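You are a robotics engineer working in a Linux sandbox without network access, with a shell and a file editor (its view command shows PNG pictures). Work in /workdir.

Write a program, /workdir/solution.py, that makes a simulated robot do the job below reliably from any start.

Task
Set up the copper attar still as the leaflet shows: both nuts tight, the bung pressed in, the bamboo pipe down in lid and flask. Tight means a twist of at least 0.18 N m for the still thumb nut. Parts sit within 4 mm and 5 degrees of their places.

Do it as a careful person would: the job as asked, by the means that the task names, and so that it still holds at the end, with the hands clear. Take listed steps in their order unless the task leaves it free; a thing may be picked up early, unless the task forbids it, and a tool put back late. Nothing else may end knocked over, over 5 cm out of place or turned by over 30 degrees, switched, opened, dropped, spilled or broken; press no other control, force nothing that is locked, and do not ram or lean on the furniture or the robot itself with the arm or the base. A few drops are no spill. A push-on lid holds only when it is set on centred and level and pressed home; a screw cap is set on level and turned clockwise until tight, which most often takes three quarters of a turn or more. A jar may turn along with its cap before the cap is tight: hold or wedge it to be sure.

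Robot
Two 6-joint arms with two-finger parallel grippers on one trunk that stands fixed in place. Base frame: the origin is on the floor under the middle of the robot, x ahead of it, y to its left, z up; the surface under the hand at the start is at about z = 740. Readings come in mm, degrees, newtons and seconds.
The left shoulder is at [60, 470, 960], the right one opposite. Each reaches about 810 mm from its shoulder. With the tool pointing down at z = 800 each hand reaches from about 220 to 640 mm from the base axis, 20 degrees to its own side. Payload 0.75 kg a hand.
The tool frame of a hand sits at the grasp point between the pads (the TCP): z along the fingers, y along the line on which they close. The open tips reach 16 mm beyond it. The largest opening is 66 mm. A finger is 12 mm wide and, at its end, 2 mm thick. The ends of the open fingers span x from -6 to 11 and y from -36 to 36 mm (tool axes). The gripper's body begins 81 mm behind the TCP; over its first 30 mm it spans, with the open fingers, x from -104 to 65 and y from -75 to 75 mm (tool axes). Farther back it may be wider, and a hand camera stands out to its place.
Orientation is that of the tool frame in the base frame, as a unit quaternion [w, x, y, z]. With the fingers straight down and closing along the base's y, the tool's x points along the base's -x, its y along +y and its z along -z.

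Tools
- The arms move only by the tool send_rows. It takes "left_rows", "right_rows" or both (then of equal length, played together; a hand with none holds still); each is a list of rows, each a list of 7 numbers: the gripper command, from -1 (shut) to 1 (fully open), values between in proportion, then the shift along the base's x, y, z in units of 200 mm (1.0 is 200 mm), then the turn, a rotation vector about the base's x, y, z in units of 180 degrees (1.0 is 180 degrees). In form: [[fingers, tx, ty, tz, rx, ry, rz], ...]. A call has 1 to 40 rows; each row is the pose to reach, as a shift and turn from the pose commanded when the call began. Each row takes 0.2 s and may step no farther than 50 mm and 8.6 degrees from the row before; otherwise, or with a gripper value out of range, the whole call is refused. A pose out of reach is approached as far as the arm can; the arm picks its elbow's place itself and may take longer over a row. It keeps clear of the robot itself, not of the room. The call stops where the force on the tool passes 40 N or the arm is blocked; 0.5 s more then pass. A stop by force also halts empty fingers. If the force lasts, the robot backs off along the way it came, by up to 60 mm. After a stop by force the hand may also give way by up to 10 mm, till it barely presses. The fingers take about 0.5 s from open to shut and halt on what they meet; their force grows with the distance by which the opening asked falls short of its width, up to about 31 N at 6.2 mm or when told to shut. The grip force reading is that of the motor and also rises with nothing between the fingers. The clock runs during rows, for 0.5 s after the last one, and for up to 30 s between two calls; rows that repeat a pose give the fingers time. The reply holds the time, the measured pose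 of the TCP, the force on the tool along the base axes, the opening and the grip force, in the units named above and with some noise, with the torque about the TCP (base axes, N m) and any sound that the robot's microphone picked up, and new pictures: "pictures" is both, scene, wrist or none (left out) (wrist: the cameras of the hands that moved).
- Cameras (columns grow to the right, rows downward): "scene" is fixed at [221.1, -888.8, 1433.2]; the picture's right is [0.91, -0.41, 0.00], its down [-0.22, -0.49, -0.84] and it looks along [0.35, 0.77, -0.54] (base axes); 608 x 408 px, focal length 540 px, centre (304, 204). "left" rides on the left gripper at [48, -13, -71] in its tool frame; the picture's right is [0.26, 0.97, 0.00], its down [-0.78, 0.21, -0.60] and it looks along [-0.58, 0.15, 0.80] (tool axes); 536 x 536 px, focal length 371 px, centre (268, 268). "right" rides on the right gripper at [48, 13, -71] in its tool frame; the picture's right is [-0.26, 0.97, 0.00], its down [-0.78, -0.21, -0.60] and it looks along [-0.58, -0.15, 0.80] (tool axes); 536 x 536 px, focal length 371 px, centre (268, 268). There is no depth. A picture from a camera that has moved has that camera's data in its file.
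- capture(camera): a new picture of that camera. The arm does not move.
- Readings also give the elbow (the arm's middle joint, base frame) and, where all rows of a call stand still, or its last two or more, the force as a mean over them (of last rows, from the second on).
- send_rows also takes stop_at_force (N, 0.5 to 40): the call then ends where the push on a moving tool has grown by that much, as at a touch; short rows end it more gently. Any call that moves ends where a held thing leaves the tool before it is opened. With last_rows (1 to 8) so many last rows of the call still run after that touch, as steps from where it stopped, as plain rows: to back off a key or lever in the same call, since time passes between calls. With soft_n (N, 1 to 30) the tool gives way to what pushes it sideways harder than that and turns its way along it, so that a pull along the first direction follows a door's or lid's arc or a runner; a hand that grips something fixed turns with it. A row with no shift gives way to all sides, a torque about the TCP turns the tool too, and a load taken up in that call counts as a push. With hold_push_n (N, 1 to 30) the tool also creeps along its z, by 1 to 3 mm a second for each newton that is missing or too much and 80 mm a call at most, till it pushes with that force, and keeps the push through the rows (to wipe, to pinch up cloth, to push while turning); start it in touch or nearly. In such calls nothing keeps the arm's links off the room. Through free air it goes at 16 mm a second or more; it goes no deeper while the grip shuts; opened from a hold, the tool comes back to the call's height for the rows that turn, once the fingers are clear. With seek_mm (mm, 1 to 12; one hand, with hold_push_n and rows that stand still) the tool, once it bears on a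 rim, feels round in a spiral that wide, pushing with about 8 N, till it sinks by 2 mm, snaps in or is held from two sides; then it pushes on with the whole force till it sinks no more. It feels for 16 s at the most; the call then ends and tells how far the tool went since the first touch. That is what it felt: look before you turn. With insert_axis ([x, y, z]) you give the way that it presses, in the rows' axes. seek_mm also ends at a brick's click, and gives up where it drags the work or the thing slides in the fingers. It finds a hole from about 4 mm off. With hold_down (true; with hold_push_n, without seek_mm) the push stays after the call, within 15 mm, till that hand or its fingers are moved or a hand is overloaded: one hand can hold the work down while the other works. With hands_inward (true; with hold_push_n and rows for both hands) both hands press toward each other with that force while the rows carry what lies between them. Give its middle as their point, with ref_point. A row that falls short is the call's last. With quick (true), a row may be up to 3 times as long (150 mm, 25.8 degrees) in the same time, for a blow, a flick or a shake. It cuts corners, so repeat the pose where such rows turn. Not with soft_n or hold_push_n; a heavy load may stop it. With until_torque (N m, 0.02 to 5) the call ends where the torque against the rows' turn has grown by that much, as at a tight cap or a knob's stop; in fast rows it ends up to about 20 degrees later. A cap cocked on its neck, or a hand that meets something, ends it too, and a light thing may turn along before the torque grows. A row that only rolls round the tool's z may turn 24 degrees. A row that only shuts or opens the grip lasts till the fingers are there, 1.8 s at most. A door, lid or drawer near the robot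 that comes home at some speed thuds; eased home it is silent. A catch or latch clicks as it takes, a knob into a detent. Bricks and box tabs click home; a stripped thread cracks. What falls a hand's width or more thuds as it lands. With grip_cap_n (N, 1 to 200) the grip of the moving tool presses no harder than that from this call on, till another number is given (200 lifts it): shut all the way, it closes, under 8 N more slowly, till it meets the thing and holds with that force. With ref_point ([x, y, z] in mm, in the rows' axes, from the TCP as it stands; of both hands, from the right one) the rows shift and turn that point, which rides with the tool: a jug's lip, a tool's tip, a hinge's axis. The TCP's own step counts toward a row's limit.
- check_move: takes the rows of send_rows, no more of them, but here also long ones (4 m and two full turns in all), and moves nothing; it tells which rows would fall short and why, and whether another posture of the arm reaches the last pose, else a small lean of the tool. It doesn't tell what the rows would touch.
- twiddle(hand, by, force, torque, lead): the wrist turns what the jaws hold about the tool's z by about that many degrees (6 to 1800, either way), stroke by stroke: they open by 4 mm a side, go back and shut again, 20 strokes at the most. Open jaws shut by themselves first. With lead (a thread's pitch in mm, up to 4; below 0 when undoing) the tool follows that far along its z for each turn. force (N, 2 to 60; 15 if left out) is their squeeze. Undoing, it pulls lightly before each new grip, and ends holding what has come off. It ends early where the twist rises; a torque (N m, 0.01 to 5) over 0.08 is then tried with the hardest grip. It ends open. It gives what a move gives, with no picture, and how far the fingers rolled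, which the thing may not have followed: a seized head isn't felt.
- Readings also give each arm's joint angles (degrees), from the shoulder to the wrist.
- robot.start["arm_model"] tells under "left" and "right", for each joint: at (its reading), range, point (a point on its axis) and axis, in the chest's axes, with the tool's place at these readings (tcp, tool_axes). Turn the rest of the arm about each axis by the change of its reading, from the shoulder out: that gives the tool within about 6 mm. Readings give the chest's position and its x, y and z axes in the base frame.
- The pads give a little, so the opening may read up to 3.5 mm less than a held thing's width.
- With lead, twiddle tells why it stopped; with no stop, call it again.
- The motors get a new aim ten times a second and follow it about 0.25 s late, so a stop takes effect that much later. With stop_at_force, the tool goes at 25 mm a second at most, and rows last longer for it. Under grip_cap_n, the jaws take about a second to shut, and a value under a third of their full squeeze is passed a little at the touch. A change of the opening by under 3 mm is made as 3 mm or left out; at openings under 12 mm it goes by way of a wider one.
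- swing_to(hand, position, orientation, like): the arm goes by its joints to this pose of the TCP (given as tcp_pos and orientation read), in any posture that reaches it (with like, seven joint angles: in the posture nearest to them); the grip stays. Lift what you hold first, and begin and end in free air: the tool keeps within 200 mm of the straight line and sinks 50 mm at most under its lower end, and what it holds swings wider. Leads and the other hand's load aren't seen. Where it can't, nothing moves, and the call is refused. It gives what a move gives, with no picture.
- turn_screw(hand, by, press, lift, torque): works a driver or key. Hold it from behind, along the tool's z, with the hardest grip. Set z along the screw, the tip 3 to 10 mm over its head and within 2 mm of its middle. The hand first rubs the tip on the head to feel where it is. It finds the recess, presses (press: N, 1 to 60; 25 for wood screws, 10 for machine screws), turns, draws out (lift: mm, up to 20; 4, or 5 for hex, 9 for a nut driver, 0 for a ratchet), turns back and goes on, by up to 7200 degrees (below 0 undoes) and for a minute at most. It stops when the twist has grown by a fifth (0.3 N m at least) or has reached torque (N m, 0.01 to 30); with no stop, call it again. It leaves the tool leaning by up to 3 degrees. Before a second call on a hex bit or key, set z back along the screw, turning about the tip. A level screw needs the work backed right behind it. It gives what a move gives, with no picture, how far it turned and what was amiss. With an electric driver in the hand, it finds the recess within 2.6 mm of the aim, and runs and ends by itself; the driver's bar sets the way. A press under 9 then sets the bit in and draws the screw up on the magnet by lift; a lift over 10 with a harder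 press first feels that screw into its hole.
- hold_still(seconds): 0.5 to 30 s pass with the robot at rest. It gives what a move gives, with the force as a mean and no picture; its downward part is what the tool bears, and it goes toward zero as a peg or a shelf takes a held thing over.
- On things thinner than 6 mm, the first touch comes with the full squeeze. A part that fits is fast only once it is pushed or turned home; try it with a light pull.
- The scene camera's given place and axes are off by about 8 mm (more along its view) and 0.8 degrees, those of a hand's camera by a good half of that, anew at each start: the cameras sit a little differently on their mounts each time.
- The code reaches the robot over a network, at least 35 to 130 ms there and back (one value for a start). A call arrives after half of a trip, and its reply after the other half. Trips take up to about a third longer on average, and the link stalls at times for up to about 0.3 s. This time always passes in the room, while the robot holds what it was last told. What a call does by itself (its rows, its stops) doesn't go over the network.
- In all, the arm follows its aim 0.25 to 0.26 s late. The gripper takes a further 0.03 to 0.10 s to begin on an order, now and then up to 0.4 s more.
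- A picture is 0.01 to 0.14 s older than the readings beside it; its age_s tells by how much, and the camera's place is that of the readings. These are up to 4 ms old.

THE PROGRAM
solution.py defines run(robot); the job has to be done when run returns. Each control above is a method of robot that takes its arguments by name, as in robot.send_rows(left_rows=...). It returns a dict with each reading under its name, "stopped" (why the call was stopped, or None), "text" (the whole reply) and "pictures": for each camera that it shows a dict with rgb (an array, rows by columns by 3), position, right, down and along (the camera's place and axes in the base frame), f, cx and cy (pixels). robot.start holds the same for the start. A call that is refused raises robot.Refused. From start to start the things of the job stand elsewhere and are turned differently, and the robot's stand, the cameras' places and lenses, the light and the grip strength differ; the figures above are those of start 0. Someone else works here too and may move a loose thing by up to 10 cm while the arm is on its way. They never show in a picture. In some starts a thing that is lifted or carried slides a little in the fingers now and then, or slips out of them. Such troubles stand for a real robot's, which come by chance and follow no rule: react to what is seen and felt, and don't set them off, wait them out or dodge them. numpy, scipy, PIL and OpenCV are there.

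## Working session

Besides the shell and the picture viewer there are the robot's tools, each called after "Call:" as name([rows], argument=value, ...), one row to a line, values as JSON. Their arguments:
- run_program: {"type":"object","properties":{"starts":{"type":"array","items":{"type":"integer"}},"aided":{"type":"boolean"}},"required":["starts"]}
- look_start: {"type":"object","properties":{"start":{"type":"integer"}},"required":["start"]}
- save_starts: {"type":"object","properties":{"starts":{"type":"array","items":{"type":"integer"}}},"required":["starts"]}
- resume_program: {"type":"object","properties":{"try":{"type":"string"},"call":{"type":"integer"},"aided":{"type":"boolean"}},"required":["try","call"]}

Start 0 reads:
time_s: 0.0
left_tcp_pos: [310.7, 170.4, 1100.7]
left_orientation: [-0.007, 0.002, 1.0, 0.009]
left_wrist_force: [1.2, -0.5, 0.0]
left_torque: [0.03, 0.03, 0.03]
left_finger_gap: 66.0
left_finger_force: 0.2
left_joint angles: [50.1, 7.7, 0.0, 72.5, 0.0, 101.1, 49.8]
left_elbow: [123.8, 394.0, 1248.9]
right_tcp_pos: [340.7, -89.5, 1034.5]
right_orientation: [-0.007, -0.003, 1.0, -0.01]
right_wrist_force: [0.0, -1.0, -1.1]
right_torque: [0.02, -0.06, 0.02]
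right_finger_gap: 66.0
right_finger_force: 0.0
right_joint angles: [53.6, 24.5, 0.0, 60.5, 0.0, 96.3, 53.2]
right_elbow: [166.1, -326.2, 1207.9]
chest position: [-0.2, -0.1, 960.1]
chest axes: [[1.0, -0.0002, 0.0], [0.0002, 1.0, 0.0], [0.0, 0.0, 1.0]]
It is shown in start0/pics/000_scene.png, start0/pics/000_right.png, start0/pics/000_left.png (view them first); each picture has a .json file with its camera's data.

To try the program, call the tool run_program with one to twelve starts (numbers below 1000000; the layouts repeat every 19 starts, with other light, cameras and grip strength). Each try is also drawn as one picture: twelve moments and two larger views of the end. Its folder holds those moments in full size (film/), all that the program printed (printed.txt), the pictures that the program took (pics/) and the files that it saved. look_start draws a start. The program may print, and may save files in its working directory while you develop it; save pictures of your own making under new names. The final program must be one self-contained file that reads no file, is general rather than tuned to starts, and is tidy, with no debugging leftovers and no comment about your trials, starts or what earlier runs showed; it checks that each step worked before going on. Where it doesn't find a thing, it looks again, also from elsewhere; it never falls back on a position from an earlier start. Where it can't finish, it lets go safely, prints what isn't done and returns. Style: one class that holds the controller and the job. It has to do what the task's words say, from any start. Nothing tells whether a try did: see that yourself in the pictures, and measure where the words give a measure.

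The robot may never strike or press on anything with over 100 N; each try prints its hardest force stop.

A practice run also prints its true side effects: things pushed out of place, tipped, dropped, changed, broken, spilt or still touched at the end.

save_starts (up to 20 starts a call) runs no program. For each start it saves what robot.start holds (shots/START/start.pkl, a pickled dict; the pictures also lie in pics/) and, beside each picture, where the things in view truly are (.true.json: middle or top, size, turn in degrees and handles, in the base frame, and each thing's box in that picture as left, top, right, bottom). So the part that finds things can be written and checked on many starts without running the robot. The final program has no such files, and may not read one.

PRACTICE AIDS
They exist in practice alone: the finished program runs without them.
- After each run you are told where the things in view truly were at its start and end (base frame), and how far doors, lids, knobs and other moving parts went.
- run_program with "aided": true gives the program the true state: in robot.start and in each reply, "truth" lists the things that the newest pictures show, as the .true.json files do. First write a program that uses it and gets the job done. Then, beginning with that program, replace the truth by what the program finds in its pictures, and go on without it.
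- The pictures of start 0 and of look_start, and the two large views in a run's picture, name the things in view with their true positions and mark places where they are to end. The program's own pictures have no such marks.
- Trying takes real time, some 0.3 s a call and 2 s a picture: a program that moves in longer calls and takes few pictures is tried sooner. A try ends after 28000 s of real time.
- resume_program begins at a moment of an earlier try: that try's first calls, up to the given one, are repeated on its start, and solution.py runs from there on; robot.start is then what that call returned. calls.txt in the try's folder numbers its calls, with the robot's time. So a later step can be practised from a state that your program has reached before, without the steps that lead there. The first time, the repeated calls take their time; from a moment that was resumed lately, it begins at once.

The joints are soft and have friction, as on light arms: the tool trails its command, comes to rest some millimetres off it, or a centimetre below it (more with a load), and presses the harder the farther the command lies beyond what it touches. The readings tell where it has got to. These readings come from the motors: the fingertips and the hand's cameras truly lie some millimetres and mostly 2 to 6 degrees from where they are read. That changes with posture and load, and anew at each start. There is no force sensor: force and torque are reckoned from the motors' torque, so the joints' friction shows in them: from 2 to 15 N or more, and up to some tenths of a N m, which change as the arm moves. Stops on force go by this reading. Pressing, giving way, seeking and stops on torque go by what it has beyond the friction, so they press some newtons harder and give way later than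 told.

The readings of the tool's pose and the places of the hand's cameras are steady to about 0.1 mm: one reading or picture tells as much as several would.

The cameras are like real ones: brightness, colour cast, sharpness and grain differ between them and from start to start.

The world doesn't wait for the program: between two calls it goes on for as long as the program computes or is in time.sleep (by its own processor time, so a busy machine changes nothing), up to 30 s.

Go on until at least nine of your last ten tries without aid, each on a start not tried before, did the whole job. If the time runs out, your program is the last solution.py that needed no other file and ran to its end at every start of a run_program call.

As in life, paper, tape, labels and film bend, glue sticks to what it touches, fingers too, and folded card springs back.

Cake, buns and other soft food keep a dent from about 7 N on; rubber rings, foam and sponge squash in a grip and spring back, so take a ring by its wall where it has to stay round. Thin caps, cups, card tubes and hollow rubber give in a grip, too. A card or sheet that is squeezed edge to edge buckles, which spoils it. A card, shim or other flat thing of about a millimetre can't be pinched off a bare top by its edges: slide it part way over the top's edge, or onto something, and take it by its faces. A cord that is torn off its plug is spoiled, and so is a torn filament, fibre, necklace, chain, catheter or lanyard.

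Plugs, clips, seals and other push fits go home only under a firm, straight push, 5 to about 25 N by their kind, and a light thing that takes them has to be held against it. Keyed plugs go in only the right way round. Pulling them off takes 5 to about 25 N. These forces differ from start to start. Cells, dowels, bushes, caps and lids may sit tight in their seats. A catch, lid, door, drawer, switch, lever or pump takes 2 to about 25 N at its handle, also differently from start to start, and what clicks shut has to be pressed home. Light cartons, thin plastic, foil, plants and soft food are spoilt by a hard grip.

```bash
cd /workdir; ls -laR . | head -50; cat start0/pics/*.json; nproc; free -g; python3 -V
```

```text
.:
total 16
drwxr-xr-x  4 agent agent 4096 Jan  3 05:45 .
drwxr-xr-x 22 root  root  4096 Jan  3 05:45 ..
drwxr-xr-x  2 agent agent 4096 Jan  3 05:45 pics
drwxr-xr-x  3 agent agent 4096 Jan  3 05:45 start0

./pics:
total 8
drwxr-xr-x 2 agent agent 4096 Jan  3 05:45 .
drwxr-xr-x 4 agent agent 4096 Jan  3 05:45 ..

./start0:
total 12
drwxr-xr-x 3 agent agent 4096 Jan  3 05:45 .
drwxr-xr-x 4 agent agent 4096 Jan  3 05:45 ..
drwxr-xr-x 2 agent agent 4096 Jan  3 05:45 pics

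./start0/pics:
total 1108
drwxr-xr-x 2 agent agent   4096 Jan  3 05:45 .
drwxr-xr-x 3 agent agent   4096 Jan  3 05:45 ..
-rw-r--r-- 1 agent agent    195 Jan  1  1970 000_left.json
-rw-r--r-- 1 agent agent 381040 Jan  1  1970 000_left.png
-rw-r--r-- 1 agent agent    198 Jan  1  1970 000_right.json
-rw-r--r-- 1 agent agent 368786 Jan  1  1970 000_right.png
-rw-r--r-- 1 agent agent    196 Jan  1  1970 000_scene.json
-rw-r--r-- 1 agent agent 355064 Jan  1  1970 000_scene.png
{"position": [264.4, 157.1, 1172.6], "right": [-0.2517, 0.9676, 0.0209], "down": [0.7843, 0.1913, 0.5903], "along": [0.5671, 0.1649, -0.8069], "f": 371.1, "cx": 268.0, "cy": 268.0, "age_s": 0.04}{"position": [293.4, -76.3, 1104.8], "right": [0.2508, 0.9678, -0.0212], "down": [0.7848, -0.1904, 0.5898], "along": [0.5668, -0.1645, -0.8073], "f": 371.1, "cx": 268.0, "cy": 268.0, "age_s": 0.045}{"position": [221.1, -888.8, 1433.2], "right": [0.9119, -0.4105, 0.0], "down": [-0.2207, -0.4903, -0.8432], "along": [0.3461, 0.7689, -0.5376], "f": 540.1, "cx": 304.0, "cy": 204.0, "age_s": 0.05}2
               total        used        free      shared  buff/cache   available
Mem:               3           0           3           0           0           3
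Swap:              0           0           0
Python 3.13.15
```

View /workdir/start0/pics/000_scene.png

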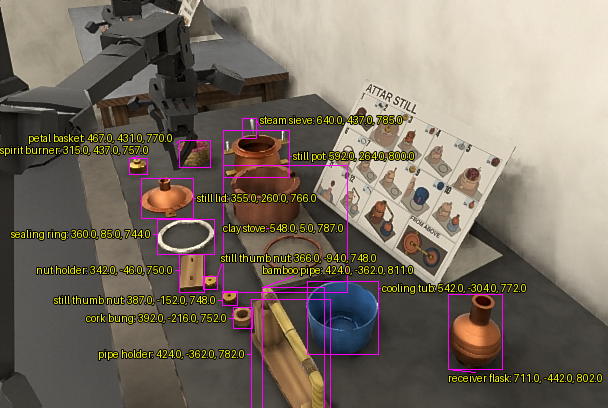

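View /workdir/start0/pics/000_right.png

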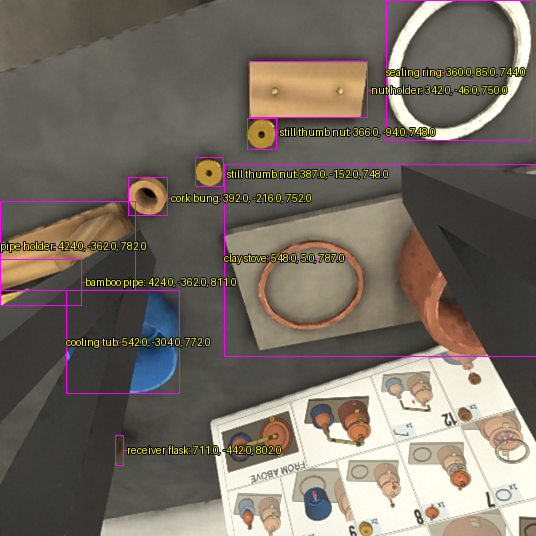

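View /workdir/start0/pics/000_left.png

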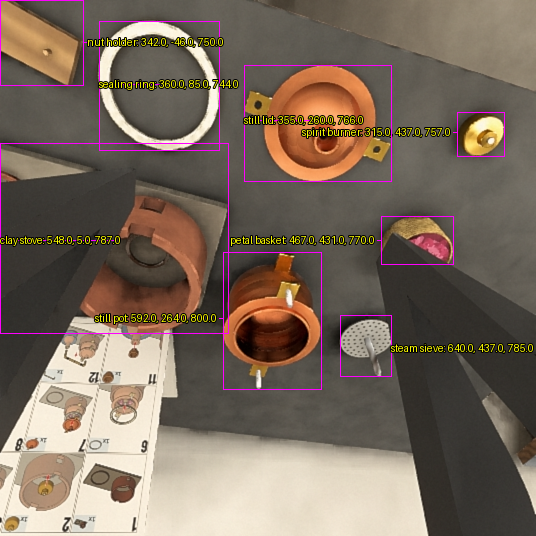

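Call:
save_starts(starts=[0,1,2,3,4,5,6,7,8,9,10,11,12,13,14,15,16,17,18])

```text
shots/0: start.pkl, pics/000_scene.true.json, pics/000_right.true.json, pics/000_left.true.json
shots/1: start.pkl, pics/000_scene.true.json, pics/000_right.true.json, pics/000_left.true.json
shots/2: start.pkl, pics/000_scene.true.json, pics/000_right.true.json, pics/000_left.true.json
shots/3: start.pkl, pics/000_scene.true.json, pics/000_right.true.json, pics/000_left.true.json
shots/4: start.pkl, pics/000_scene.true.json, pics/000_right.true.json, pics/000_left.true.json
shots/5: start.pkl, pics/000_scene.true.json, pics/000_right.true.json, pics/000_left.true.json
shots/6: start.pkl, pics/000_scene.true.json, pics/000_right.true.json, pics/000_left.true.json
shots/7: start.pkl, pics/000_scene.true.json, pics/000_right.true.json, pics/000_left.true.json
shots/8: start.pkl, pics/000_scene.true.json, pics/000_right.true.json, pics/000_left.true.json
shots/9: start.pkl, pics/000_scene.true.json, pics/000_right.true.json, pics/000_left.true.json
shots/10: start.pkl, pics/000_scene.true.json, pics/000_right.true.json, pics/000_left.true.json
shots/11: start.pkl, pics/000_scene.true.json, pics/000_right.true.json, pics/000_left.true.json
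shots/12: start.pkl, pics/000_scene.true.json, pics/000_right.true.json, pics/000_left.true.json
shots/13: start.pkl, pics/000_scene.true.json, pics/000_right.true.json, pics/000_left.true.json
shots/14: start.pkl, pics/000_scene.true.json, pics/000_right.true.json, pics/000_left.true.json
shots/15: start.pkl, pics/000_scene.true.json, pics/000_right.true.json, pics/000_left.true.json
shots/16: start.pkl, pics/000_scene.true.json, pics/000_right.true.json, pics/000_left.true.json
shots/17: start.pkl, pics/000_scene.true.json, pics/000_right.true.json, pics/000_left.true.json
shots/18: start.pkl, pics/000_scene.true.json, pics/000_right.true.json, pics/000_left.true.json
```

```bash
cd /workdir; ls -R shots/0; cat shots/0/pics/000_scene.true.json; echo; python3 -c "
import pickle
s=pickle.load(open('shots/0/start.pkl','rb'))
for k,v in s.items():
    if k!='pictures': print(k,':',v)
for k,v in s['pictures'].items():
    print(k,{a:(b if a!='rgb' else b.shape) for a,b in v.items()})
"; pip list 2>/dev/null; which gcc g++ cc
```

```text
shots/0:
pics
start.pkl

shots/0/pics:
000_left.json
000_left.png
000_left.true.json
000_right.json
000_right.png
000_right.true.json
000_scene.json
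000_scene.png
000_scene.true.json
{"time_s": 0.0, "things": [{"name": "clay stove", "centre": [548.0, 5.0, 787.0], "size": [340.0, 170.0, 95.0], "yaw": -93.0, "tilt": 0, "foot_top_z": [740.0, 835.0], "box": [223, 165, 347, 292]}, {"name": "spirit burner", "centre": [315.0, 437.0, 757.0], "size": [44.0, 44.0, 34.0], "yaw": -21.0, "tilt": 0, "foot_top_z": [740.0, 774.0], "box": [129, 158, 147, 174]}, {"name": "still pot", "centre": [592.0, 264.0, 800.0], "size": [124.0, 168.0, 121.0], "yaw": -90.0, "tilt": 0, "foot_top_z": [740.0, 861.0], "box": [223, 130, 289, 177]}, {"name": "steam sieve", "centre": [640.0, 437.0, 785.0], "size": [84.0, 84.0, 91.0], "yaw": 104.0, "tilt": 0, "foot_top_z": [740.0, 831.0], "box": [242, 118, 256, 138]}, {"name": "petal basket", "centre": [467.0, 431.0, 770.0], "size": [80.0, 80.0, 60.0], "yaw": -102.0, "tilt": 0, "foot_top_z": [740.0, 800.0], "box": [179, 140, 210, 167]}, {"name": "sealing ring", "centre": [360.0, 85.0, 744.0], "size": [122.0, 122.0, 8.0], "yaw": -90.0, "tilt": 0, "foot_top_z": [740.0, 748.0], "box": [157, 219, 214, 254]}, {"name": "still lid", "centre": [355.0, 260.0, 766.0], "size": [124.0, 171.0, 52.0], "yaw": -5.0, "tilt": 0, "foot_top_z": [740.0, 792.0], "box": [141, 178, 193, 218]}, {"name": "cooling tub", "centre": [542.0, -304.0, 772.0], "size": [120.0, 120.0, 64.0], "yaw": -97.0, "tilt": 0, "foot_top_z": [740.0, 804.0], "box": [307, 281, 378, 354]}, {"name": "receiver flask", "centre": [711.0, -442.0, 802.0], "size": [84.0, 84.0, 125.0], "yaw": -157.0, "tilt": 0, "foot_top_z": [740.0, 865.0], "box": [448, 294, 502, 369]}, {"name": "bamboo pipe", "centre": [424.0, -362.0, 811.0], "size": [194.0, 16.0, 117.0], "yaw": -87.0, "tilt": 0, "foot_top_z": [752.0, 869.0], "box": [262, 287, 324, 408]}, {"name": "still thumb nut",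 "centre": [387.0, -152.0, 748.0], "size": [26.0, 26.0, 16.0], "yaw": 92.0, "tilt": 0, "foot_top_z": [740.0, 756.0], "box": [222, 291, 237, 305]}, {"name": "still thumb nut", "centre": [366.0, -94.0, 748.0], "size": [26.0, 26.0, 16.0], "yaw": 32.0, "tilt": 0, "foot_top_z": [740.0, 756.0], "box": [203, 276, 217, 289]}, {"name": "cork bung", "centre": [392.0, -216.0, 752.0], "size": [34.0, 34.0, 24.0], "yaw": -98.0, "tilt": 0, "foot_top_z": [740.0, 764.0], "box": [233, 307, 252, 328]}, {"name": "nut holder", "centre": [342.0, -46.0, 750.0], "size": [100.0, 44.0, 20.0], "yaw": -105.0, "tilt": 0, "foot_top_z": [740.0, 760.0], "box": [179, 254, 204, 292]}, {"name": "pipe holder", "centre": [424.0, -362.0, 782.0], "size": [220.0, 50.0, 84.0], "yaw": -87.0, "tilt": 0, "foot_top_z": [740.0, 824.0], "box": [251, 299, 330, 408]}]}
stopped : None
text : time_s: 0.0
left_tcp_pos: [310.7, 170.4, 1100.7]
left_orientation: [-0.007, 0.002, 1.0, 0.009]
left_wrist_force: [1.2, -0.5, 0.0]
left_torque: [0.03, 0.03, 0.03]
left_finger_gap: 66.0
left_finger_force: 0.2
left_joint angles: [50.1, 7.7, 0.0, 72.5, 0.0, 101.1, 49.8]
left_elbow: [123.8, 394.0, 1248.9]
right_tcp_pos: [340.7, -89.5, 1034.5]
right_orientation: [-0.007, -0.003, 1.0, -0.01]
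right_wrist_force: [0.0, -1.0, -1.1]
right_torque: [0.02, -0.06, 0.02]
right_finger_gap: 66.0
right_finger_force: 0.0
right_joint angles: [53.6, 24.5, 0.0, 60.5, 0.0, 96.3, 53.2]
right_elbow: [166.1, -326.2, 1207.9]
chest position: [-0.2, -0.1, 960.1]
chest axes: [[1.0, -0.0002, 0.0], [0.0002, 1.0, 0.0], [0.0, 0.0, 1.0]]
time_s : 0.0
left_tcp_pos : [310.7, 170.4, 1100.7]
left_orientation : [-0.007, 0.002, 1.0, 0.009]
left_wrist_force : [1.2, -0.5, 0.0]
left_torque : [0.03, 0.03, 0.03]
left_finger_gap : 66.0
left_finger_force : 0.2
left_joint angles : [50.1, 7.7, 0.0, 72.5, 0.0, 101.1, 49.8]
left_elbow : [123.8, 394.0, 1248.9]
right_tcp_pos : [340.7, -89.5, 1034.5]
right_orientation : [-0.007, -0.003, 1.0, -0.01]
right_wrist_force : [0.0, -1.0, -1.1]
right_torque : [0.02, -0.06, 0.02]
right_finger_gap : 66.0
right_finger_force : 0.0
right_joint angles : [53.6, 24.5, 0.0, 60.5, 0.0, 96.3, 53.2]
right_elbow : [166.1, -326.2, 1207.9]
chest position : [-0.2, -0.1, 960.1]
chest axes : [[1.0, -0.0002, 0.0], [0.0002, 1.0, 0.0], [0.0, 0.0, 1.0]]
arm_model : {'left': {'at': [50.09, 7.67, 0.0, 72.54, -0.02, 101.07, 49.84], 'range': [[-175.0, 175.0], [-104.0, 70.0], [0.0, 0.0], [2.0, 178.0], [-175.0, 175.0], [-105.0, 126.0], [-175.0, 175.0]], 'point': [[60.0, 470.0, -48.1], [60.0, 470.0, 0.0], [60.0, 470.0, 0.0], [123.5, 394.0, 289.4], [250.0, 242.9, 323.4], [313.2, 167.3, 340.4], [311.7, 169.1, 235.7]], 'axis': [[0.0, 0.0, -1.0], [0.7671, 0.6416, 0.0], [0.0, 0.0, 0.0], [0.7671, 0.6416, 0.0], [-0.6322, 0.7559, -0.1701], [0.767, 0.6416, 0.0003], [0.014, -0.0173, 0.9998]], 'slides': [False, False, False, False, False, False, False], 'tcp': [310.5, 170.7, 140.7], 'tool_axes': [[-0.9999, 0.0035, 0.0133], [0.0037, 0.9998, 0.0172], [-0.0133, 0.0173, -0.9998]]}, 'right': {'at': [53.59, 24.53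, 0.0, 60.5, 0.0, 96.35, 53.24], 'range': [[-175.0, 175.0], [-104.0, 70.0], [0.0, 0.0], [2.0, 178.0], [-175.0, 175.0], [-105.0, 126.0], [-175.0, 175.0]], 'point': [[60.0, -470.0, -48.0], [60.0, -470.0, 0.0], [60.0, -470.0, 0.0], [166.1, -326.2, 248.2], [284.4, -165.8, 265.5], [343.5, -85.6, 274.2], [342.0, -87.7, 169.5]], 'axis': [[0.0, 0.0, 1.0], [-0.8048, 0.5936, 0.0], [0.0, 0.0, 0.0], [-0.8048, 0.5936, 0.0], [0.5913, 0.8018, 0.0866], [-0.8048, 0.5936, 0.0], [-0.0143, -0.0193, -0.9997]], 'slides': [False, False, False, False, False, False, False], 'tcp': [340.7, -89.5, 74.5], 'tool_axes': [[-0.9999, -0.0053, 0.0136], [-0.0055, 0.9998, -0.0193], [-0.0135, -0.0193, -0.9997]]}}
scene {'position': array([ 221.1, -888.8, 1433.2]), 'right': array([ 0.9119, -0.4105,  0.    ]), 'down': array([-0.2207, -0.4903, -0.8432]), 'along': array([ 0.3461,  0.7689, -0.5376]), 'f': 540.1, 'cx': 304.0, 'cy': 204.0, 'age_s': 0.05, 'rgb': (408, 608, 3)}
right {'position': array([ 293.4,  -76.3, 1104.8]), 'right': array([ 0.2508,  0.9678, -0.0212]), 'down': array([ 0.7848, -0.1904,  0.5898]), 'along': array([ 0.5668, -0.1645, -0.8073]), 'f': 371.1, 'cx': 268.0, 'cy': 268.0, 'age_s': 0.045, 'rgb': (536, 536, 3)}
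left {'position': array([ 264.4,  157.1, 1172.6]), 'right': array([-0.2517,  0.9676,  0.0209]), 'down': array([0.7843, 0.1913, 0.5903]), 'along': array([ 0.5671,  0.1649, -0.8069]), 'f': 371.1, 'cx': 268.0, 'cy': 268.0, 'age_s': 0.04, 'rgb': (536, 536, 3)}which: no gcc in (/usr/local/sbin:/usr/local/bin:/usr/sbin:/usr/bin:/sbin:/bin)
which: no g++ in (/usr/local/sbin:/usr/local/bin:/usr/sbin:/usr/bin:/sbin:/bin)
which: no cc in (/usr/local/sbin:/usr/local/bin:/usr/sbin:/usr/bin:/sbin:/bin)
```

```bash
cd /workdir; python3 -c "
import numpy, scipy, cv2, PIL
print(numpy.__version__, scipy.__version__, cv2.__version__, PIL.__version__)
try:
    import matplotlib; print(matplotlib.__version__)
except Exception as e: print(e)
"
python3 -c "
import json
for i in range(19):
    T={}
    for c in ['scene','left','right']:
        for t in json.load(open(f'shots/{i}/pics/000_{c}.true.json'))['things']:
            T[(t['name'],tuple(t['centre']))]=t
    print('---',i)
    for k,t in sorted(T.items()): print('  ',t['name'],t['centre'],t['size'],t['yaw'],t['tilt'], {a:b for a,b in t.items() if a not in ('name','centre','size','yaw','tilt','box','foot_top_z')} or '')
" | sed 's/\.0//g' > /tmp/all.txt; grep -E "stove" /tmp/all.txt; head -66 /tmp/all.txt | tail -50
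```

```text
2.3.5 1.16.1 4.12.0 12.3.0
No module named 'matplotlib'
   clay stove [548, 5, 787] [340, 170, 95] -93 0 
   clay stove [553, 69, 787] [340, 170, 95] -90 0 
   clay stove [416, -57, 787] [340, 170, 95] -90 0 
   clay stove [533, 29, 787] [340, 170, 95] -88 0 
   clay stove [498, 46, 787] [340, 170, 95] -91 0 
   clay stove [571, 69, 787] [340, 170, 95] -93 0 
   clay stove [465, 0, 787] [340, 170, 95] -90 0 
   clay stove [505, -35, 787] [340, 170, 95] -88 0 
   clay stove [515, -50, 787] [340, 170, 95] -90 0 
   clay stove [465, 0, 787] [340, 170, 95] -90 0 
   clay stove [541, -49, 787] [340, 170, 95] -91 0 
   clay stove [430, -57, 787] [340, 170, 95] -93 0 
   clay stove [474, -121, 787] [340, 170, 95] -87 0 
   clay stove [465, 0, 787] [340, 170, 95] -90 0 
   clay stove [519, -2, 787] [340, 170, 95] -84 0 
   clay stove [526, 7, 787] [340, 170, 95] 95 0 
   clay stove [475, -6, 787] [340, 170, 95] -88 0 
   clay stove [435, -110, 787] [340, 170, 95] -89 0 
   clay stove [605, 53, 787] [340, 170, 95] -93 0 
--- 1
   bamboo pipe [419, -293, 811] [194, 16, 117] -90 0 
   clay stove [553, 69, 787] [340, 170, 95] -90 0 
   cooling tub [534, -215, 772] [120, 120, 64] -81 0 
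   cork bung [310, -118, 752] [34, 34, 24] -139 0 
   nut holder [360, -15, 750] [100, 44, 20] -90 0 
   petal basket [567, 529, 770] [80, 80, 60] -36 0 
   pipe holder [419, -293, 782] [220, 50, 84] -90 0 
   receiver flask [709, -323, 802] [84, 84, 125] -103 0 
   sealing ring [361, 136, 744] [122, 122, 8] -80 0 
   spirit burner [338, 542, 757] [44, 44, 34] 67 0 
   steam sieve [761, 342, 785] [84, 84, 91] 57 0 
   still lid [365, 338, 766] [124, 171, 52] 0 0 
   still pot [555, 320, 800] [124, 168, 121] -90 0 
   still thumb nut [354, 203, 751] [26, 26, 16] 170 52 
   still thumb nut [393, -135, 748] [26, 26, 16] 98 0 
--- 2
   bamboo pipe [277, -417, 811] [194, 16, 117] -77 0 
   clay stove [416, -57, 787] [340, 170, 95] -90 0 
   cooling tub [429, -316, 772] [120, 120, 64] 171 0 
   cork bung [576, -219, 752] [34, 34, 24] -65 0 
   nut holder [260, -115, 750] [100, 44, 20] -90 0 
   petal basket [371, 388, 770] [80, 80, 60] 91 0 
   pipe holder [277, -417, 782] [220, 50, 84] -77 0 
   receiver flask [411, -452, 802] [84, 84, 125] 175 0 
   sealing ring [248, 19, 744] [122, 122, 8] -96 0 
   spirit burner [251, 492, 757] [44, 44, 34] 34 0 
   steam sieve [477, 456, 785] [84, 84, 91] -89 0 
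   still lid [255, 223, 766] [124, 171, 52] -8 0 
   still pot [447, 209, 800] [124, 168, 121] -100 0 
   still thumb nut [239, -4, 748] [26, 26, 16] -89 0 
   still thumb nut [537, -151, 748] [26, 26, 16] 88 0 
--- 3
   bamboo pipe [468, -329, 811] [194, 16, 117] -112 0 
   clay stove [533, 29, 787] [340, 170, 95] -88 0 
   cooling tub [616, -246, 772] [120, 120, 64] 88 0 
   cork bung [315, -217, 752] [34, 34, 24] -93 0 
   nut holder [360, -15, 750] [100, 44, 20] -90 0 
   petal basket [555, 525, 770] [80, 80, 60] -125 0 
   pipe holder [468, -329, 782] [220, 50, 84] -112 0 
   receiver flask [693, -409, 802] [84, 84, 125] -168 0 
   sealing ring [360, 135, 744] [122, 122, 8] -90 0 
   spirit burner [324, 503, 757] [44, 44, 34] 42 0 
   steam sieve [755, 395, 785] [84, 84, 91] -26 0 
   still lid [375, 318, 766] [124, 171, 52] 0 0 
   still pot [571, 319, 800] [124, 168, 121] -95 0 
   still thumb nut [378, 207, 753] [26, 26, 16] 167 90 
   still thumb nut [397, -135, 748] [26, 26, 16] -1 0 
--- 4
   bamboo pipe [358, -272, 811] [194, 16, 117] -97 0 
```

```bash
cd /workdir; mkdir -p v; python3 -c "
from PIL import Image
for n,rg in enumerate([range(0,9),range(9,18)]):
    im=Image.new('RGB',(608*3,408*3))
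    for j,i in enumerate(rg):
        im.paste(Image.open(f'shots/{i}/pics/000_scene.png'),(608*(j%3),408*(j//3)))
    im.save(f'v/scenes{n}.png')
"
```

```text
(no output)
```

View /workdir/v/scenes0.png

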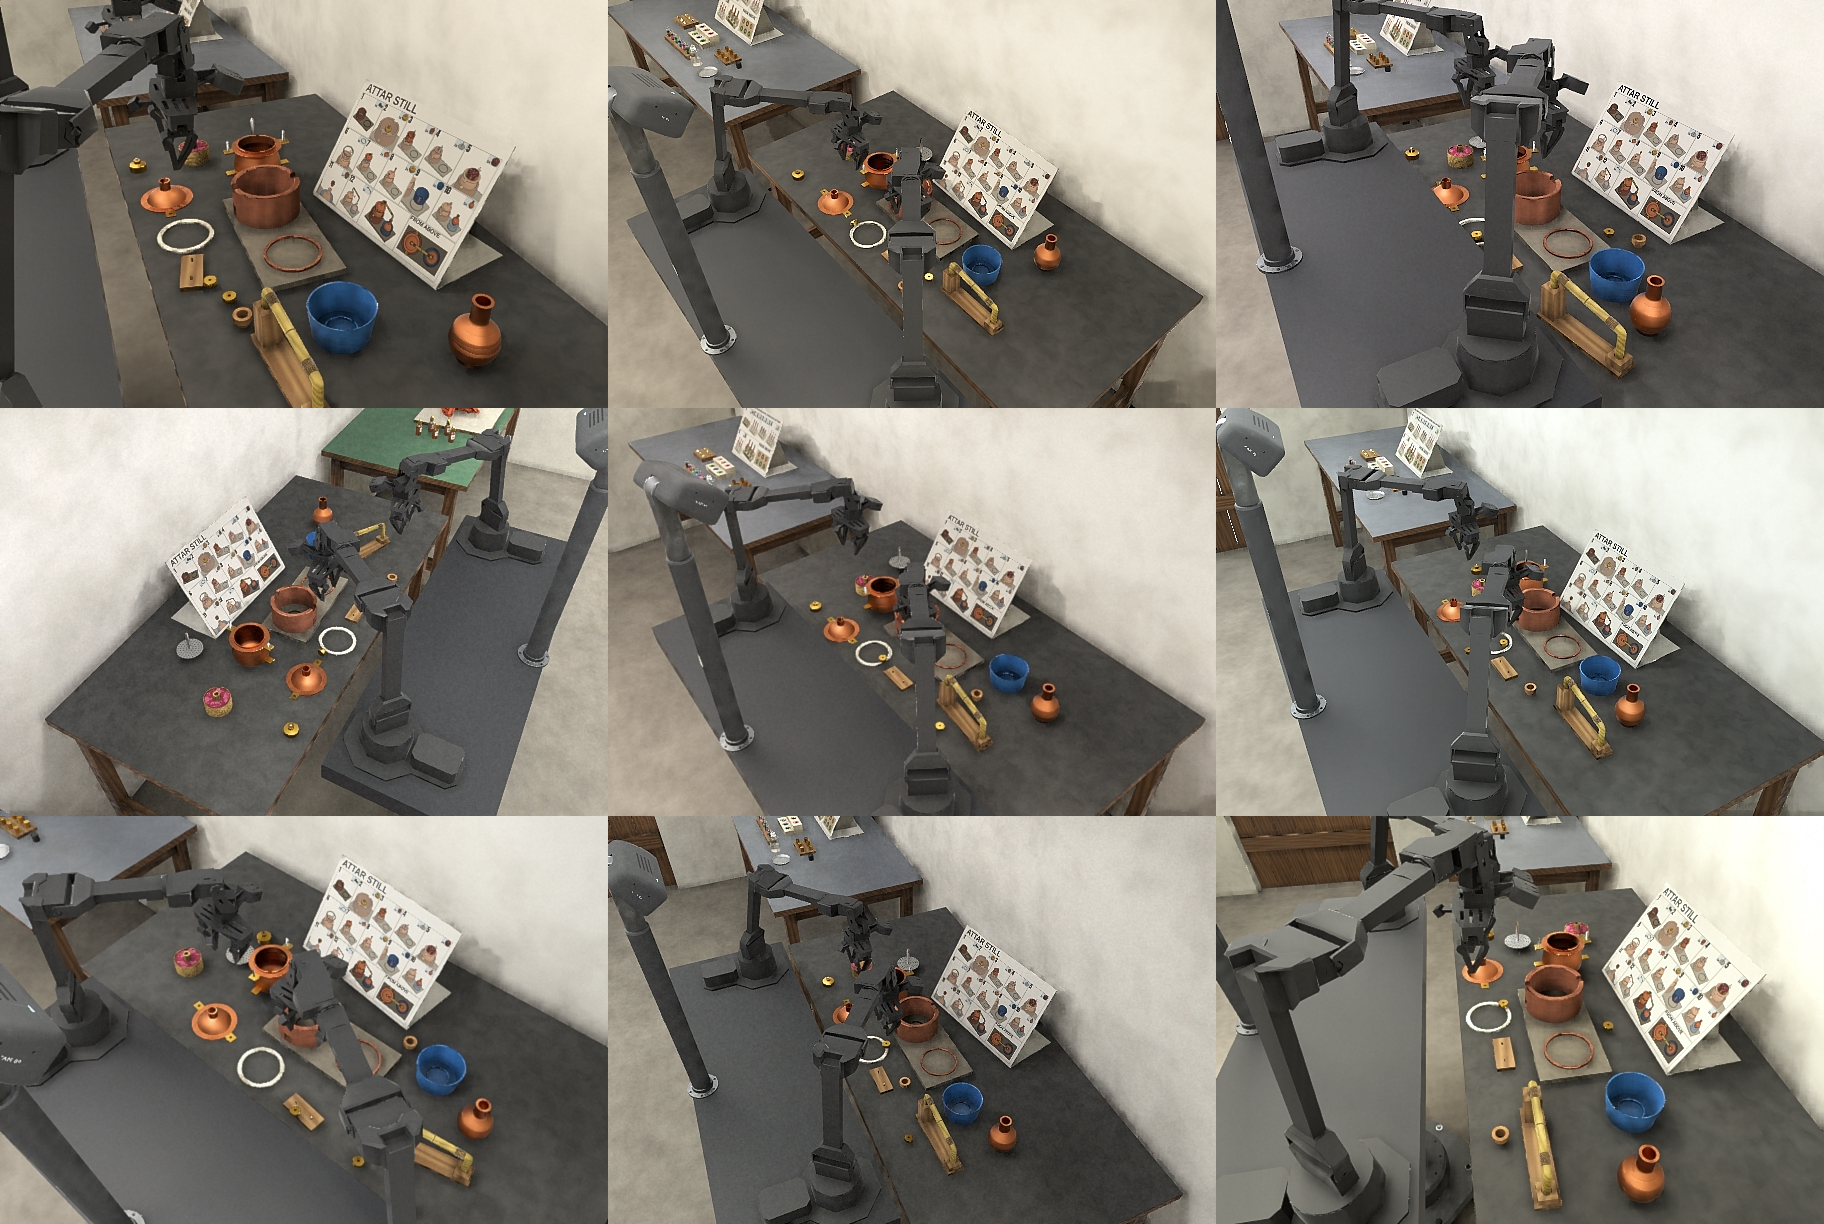

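View /workdir/v/scenes1.png

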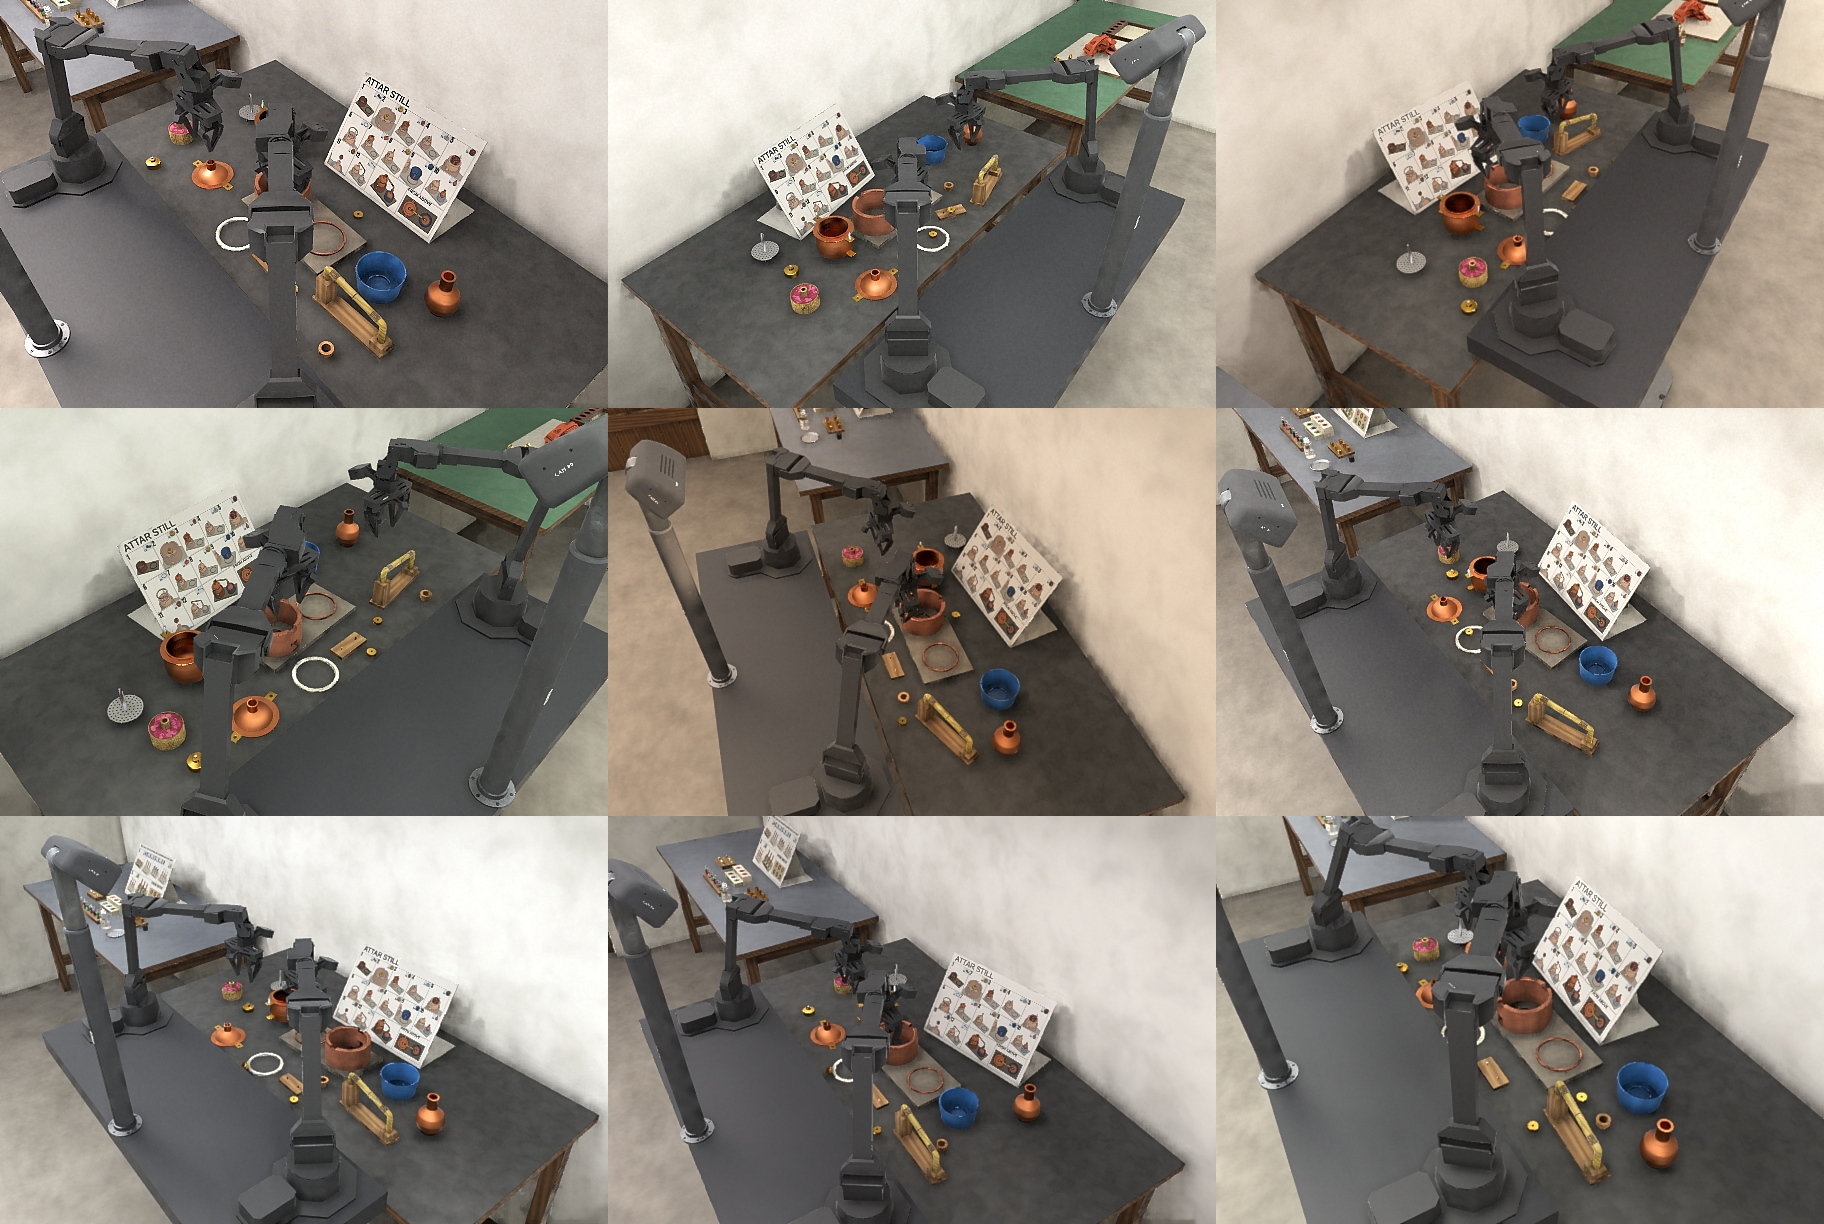

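```bash
cd /workdir; python3 -c "
import json
A={}
for i in range(19):
    T={}
    for c in ['scene','left','right']:
        for t in json.load(open(f'shots/{i}/pics/000_{c}.true.json'))['things']:
            T[(t['name'],tuple(t['centre']))]=t
    for k,t in sorted(T.items()): A.setdefault(t['name'],[]).append((i,t))
for n,l in A.items():
    print(n, len(l), set(tuple(t['size']) for i,t in l))
    print('   ',' '.join('%d:(%d,%d%s|%d%s)'%(i,t['centre'][0],t['centre'][1],',%d'%t['centre'][2] if t['foot_top_z'][0]!=740 and n!='bamboo pipe' or t['tilt'] else '',t['yaw'],' T%d'%t['tilt'] if t['tilt'] else '') for i,t in l))
"
```

```text
bamboo pipe 19 {(194.0, 16.0, 117.0)}
    0:(424,-362|-87) 1:(419,-293|-90) 2:(277,-417|-77) 3:(468,-329|-112) 4:(358,-272|-97) 5:(433,-334|-91) 6:(356,-366|-78) 7:(383,-391|-89) 8:(394,-392|-92) 9:(360,-321|-87) 10:(363,-364|-77) 11:(391,-384|-107) 12:(379,-458|-82) 13:(381,-360|-66) 14:(332,-376|-69) 15:(384,-332|-95) 16:(309,-324|-92) 17:(328,-440|-94) 18:(402,-293|-73)
clay stove 19 {(340.0, 170.0, 95.0)}
    0:(548,5|-93) 1:(553,69|-90) 2:(416,-57|-90) 3:(533,29|-88) 4:(498,46|-91) 5:(571,69|-93) 6:(465,0|-90) 7:(505,-35|-88) 8:(515,-50|-90) 9:(465,0|-90) 10:(541,-49|-91) 11:(430,-57|-93) 12:(474,-121|-87) 13:(465,0|-90) 14:(519,-2|-84) 15:(526,7|95) 16:(475,-6|-88) 17:(435,-110|-89) 18:(605,53|-93)
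cooling tub 19 {(120.0, 120.0, 64.0)}
    0:(542,-304|-97) 1:(534,-215|-81) 2:(429,-316|171) 3:(616,-246|88) 4:(577,-233|102) 5:(578,-208|-73) 6:(556,-274|98) 7:(494,-318|-174) 8:(607,-325|-16) 9:(479,-286|92) 10:(642,-403|-65) 11:(551,-334|-33) 12:(657,-324|177) 13:(585,-281|-103) 14:(562,-273|-73) 15:(555,-292|-93) 16:(488,-265|-100) 17:(538,-406|87) 18:(680,-224|10)
cork bung 19 {(34.0, 34.0, 24.0)}
    0:(392,-216|-98) 1:(310,-118|-139) 2:(576,-219|-65) 3:(315,-217|-93) 4:(450,-227|-147) 5:(380,-143|29) 6:(594,-166|64) 7:(372,-162|14) 8:(324,-346|-20) 9:(259,-346|74) 10:(465,-270|-5) 11:(251,-238|-94) 12:(284,-480|-166) 13:(301,-202|-21) 14:(309,-160|-42) 15:(386,-124|-108) 16:(373,-343|-8) 17:(412,-431|47) 18:(400,-136|1)
nut holder 19 {(100.0, 44.0, 20.0)}
    0:(342,-46|-105) 1:(360,-15|-90) 2:(260,-115|-90) 3:(360,-15|-90) 4:(310,-15|-90) 5:(360,-15|-90) 6:(262,-75|-97) 7:(310,-115|-90) 8:(360,-115|-90) 9:(310,-65|-90) 10:(381,-165|-119) 11:(260,-115|-90) 12:(310,-165|-90) 13:(310,-65|-90) 14:(310,-65|-90) 15:(310,-65|-90) 16:(310,-65|-90) 17:(260,-165|-90) 18:(410,-15|-90)
petal basket 19 {(80.0, 80.0, 60.0)}
    0:(467,431|-102) 1:(567,529|-36) 2:(371,388|91) 3:(555,525|-125) 4:(500,447|-84) 5:(488,406|-104) 6:(417,494|-149) 7:(433,414|-20) 8:(665,368|-1) 9:(402,539|-21) 10:(473,422|105) 11:(326,376|-4) 12:(410,353|0) 13:(321,478|-24) 14:(486,493|-123) 15:(472,541|1) 16:(501,523|-158) 17:(312,394|70) 18:(521,484|90)
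pipe holder 19 {(220.0, 50.0, 84.0)}
    0:(424,-362|-87) 1:(419,-293|-90) 2:(277,-417|-77) 3:(468,-329|-112) 4:(358,-272|-97) 5:(433,-334|-91) 6:(356,-366|-78) 7:(383,-391|-89) 8:(394,-392|-92) 9:(360,-321|-87) 10:(363,-364|-77) 11:(391,-384|-107) 12:(379,-458|-82) 13:(381,-360|-66) 14:(332,-376|-69) 15:(384,-332|-95) 16:(309,-324|-92) 17:(328,-440|-94) 18:(402,-293|-73)
receiver flask 19 {(84.0, 84.0, 125.0)}
    0:(711,-442|-157) 1:(709,-323|-103) 2:(411,-452|175) 3:(693,-409|-168) 4:(556,-401|94) 5:(563,-373|10) 6:(485,-413|-102) 7:(545,-472|-27) 8:(560,-490|179) 9:(546,-423|79) 10:(576,-588|-89) 11:(512,-523|85) 12:(643,-532|130) 13:(527,-453|-57) 14:(582,-446|-112) 15:(490,-470|160) 16:(659,-377|144) 17:(460,-564|-59) 18:(604,-442|14)
sealing ring 19 {(122.0, 122.0, 8.0)}
    0:(360,85|-90) 1:(361,136|-80) 2:(248,19|-96) 3:(360,135|-90) 4:(316,132|-98) 5:(392,119|-95) 6:(292,93|-91) 7:(323,23|-90) 8:(339,27|-92) 9:(305,73|-92) 10:(357,-17|-81) 11:(253,56|179) 12:(303,-28|-87) 13:(300,91|-95) 14:(324,79|-75) 15:(306,81|-96) 16:(303,89|-85) 17:(256,4|-86) 18:(401,129|-94)
spirit burner 19 {(44.0, 44.0, 34.0)}
    0:(315,437|-21) 1:(338,542|67) 2:(251,492|34) 3:(324,503|42) 4:(287,463|-21) 5:(535,559|134) 6:(641,399|68) 7:(293,401|110) 8:(376,428|14) 9:(261,470|-128) 10:(594,366|119) 11:(268,477|-149) 12:(301,352|28) 13:(433,389|47) 14:(437,390|-165) 15:(457,406|-103) 16:(314,450|23) 17:(210,352|104) 18:(422,466|-167)
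steam sieve 19 {(84.0, 84.0, 91.0)}
    0:(640,437|104) 1:(761,342|57) 2:(477,456|-89) 3:(755,395|-26) 4:(698,499|131) 5:(715,482|72) 6:(541,402|99) 7:(610,376|-88) 8:(467,360|179) 9:(641,494|115) 10:(719,361|-67) 11:(503,438|-147) 12:(536,386|116) 13:(732,441|18) 14:(693,389|67) 15:(649,452|-5) 16:(698,450|102) 17:(442,413|-86) 18:(761,488|-11)
still lid 19 {(124.0, 171.0, 52.0)}
    0:(355,260|-5) 1:(365,338|0) 2:(255,223|-8) 3:(375,318|0) 4:(297,302|0) 5:(348,348|3) 6:(321,293|-8) 7:(314,207|-8) 8:(341,240|0) 9:(379,322|6) 10:(364,243|-5) 11:(275,218|0) 12:(314,174|13) 13:(312,280|-6) 14:(322,261|-2) 15:(300,302|-1) 16:(319,298|-12) 17:(262,195|11) 18:(425,306|4)
still pot 19 {(124.0, 168.0, 121.0)}
    0:(592,264|-90) 1:(555,320|-90) 2:(447,209|-100) 3:(571,319|-95) 4:(493,318|-95) 5:(641,342|-92) 6:(529,264|-88) 7:(489,241|-89) 8:(579,210|-86) 9:(619,329|174) 10:(560,211|-93) 11:(482,221|-91) 12:(540,196|-84) 13:(557,293|180) 14:(512,269|-92) 15:(538,269|-91) 16:(523,286|92) 17:(438,213|-5) 18:(632,330|-92)
still thumb nut 36 {(26.0, 26.0, 16.0)}
    0:(366,-94|32) 0:(387,-152|92) 1:(354,203,751|170 T52) 1:(393,-135|98) 2:(239,-4|-89) 2:(537,-151|88) 3:(378,207,753|167 T90) 3:(397,-135|-1) 4:(287,-248|-28) 4:(317,79,756|-123) 5:(298,111|136) 5:(415,95|-121) 6:(243,-255|-72) 6:(245,-63,760|175) 7:(305,-352|-78) 7:(377,12,756|45) 8:(382,56,756|-96) 8:(637,-68|47) 9:(304,-167|169) 9:(599,-81|-123) 10:(357,-30|-143) 10:(375,-159,760|-138) 12:(247,-185|-6) 12:(315,-294|92) 13:(272,-277|5) 13:(585,72|-3) 14:(286,-225|-180) 14:(326,108|-141) 15:(242,107,751|105 T47) 15:(263,-131|170) 16:(238,112,751|100 T49) 16:(246,-193|156) 17:(264,-361|-157) 17:(410,-345|-161) 18:(350,19|-71) 18:(533,-222|-177)
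leaflet 2 {(420.0, 193.0, 265.0)}
    11:(708,34|-98) 17:(667,-11|-94)
```

```bash
cd /workdir; cat > solution.py <<'EOF'
import numpy as np, pickle, time
from scipy.spatial.transform import Rotation as Rot
def Rq(q): return Rot.from_quat([q[1],q[2],q[3],q[0]]).as_matrix()
def qR(R):
    q=Rot.from_matrix(R).as_quat(); return [q[3],q[0],q[1],q[2]]
D=np.diag([-1.,1,-1])
def run(robot):
    print([a for a in dir(robot)])
    s=robot.start
    print(s.get('truth'))
    def go(h,p,R):
        try:
            r=robot.swing_to(hand=h,position=list(map(float,p)),orientation=list(map(float,qR(R))))
            print(r['text'])
        except robot.Refused as e:
            print('refused',e); return
        r=robot.capture(camera=h)
        print(r.keys()); print(r['text'])
        for t in r['truth']:
            if t['name']=='leaflet': print(t)
    Ry=lambda a: Rot.from_euler('y',a,degrees=True).as_matrix()
    Rz=lambda a: Rot.from_euler('z',a,degrees=True).as_matrix()
    go('left',[310,400,1100],D)
    for y in (-130,-20,90):
        for x,z in ((620,900),(680,1000)):
            go('right',[x,y,z],Rz(16)@Ry(-20)@D)
EOF
```

```text
(no output)
```

Call:
look_start(start=11)

```text
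time_s: 0.0
left_tcp_pos: [368.6, 196.3, 1003.2]
left_orientation: [-0.009, 0.001, 1.0, 0.008]
left_wrist_force: [0.3, -1.2, 0.0]
left_torque: [0.02, -0.02, 0.01]
left_finger_gap: 65.9
left_finger_force: 0.1
left_joint angles: [41.5, 11.8, 0.0, 85.7, 0.0, 83.9, 41.4]
left_elbow: [148.9, 391.1, 1242.1]
right_tcp_pos: [375.1, -182.1, 981.6]
right_orientation: [-0.009, -0.002, 1.0, -0.008]
right_wrist_force: [-0.7, 0.0, 0.2]
right_torque: [-0.01, -0.02, 0.0]
right_finger_gap: 65.9
right_finger_force: 0.1
right_joint angles: [42.4, 15.2, 0.0, 84.9, 0.1, 81.3, 42.1]
right_elbow: [161.1, -377.8, 1233.9]
chest position: [0.1, 0.1, 960.0]
chest axes: [[1.0, -0.0002, 0.0], [0.0002, 1.0, 0.0], [0.0, 0.0, 1.0]]
pictures: runs/002_start11/pics/000_scene.png, runs/002_start11/pics/000_right.png, runs/002_start11/pics/000_left.png
```

```bash
cd /workdir; sed -i 's/((620,900),(680,1000))/((620,900),(680,990))/' solution.py
```

```text
(no output)
```

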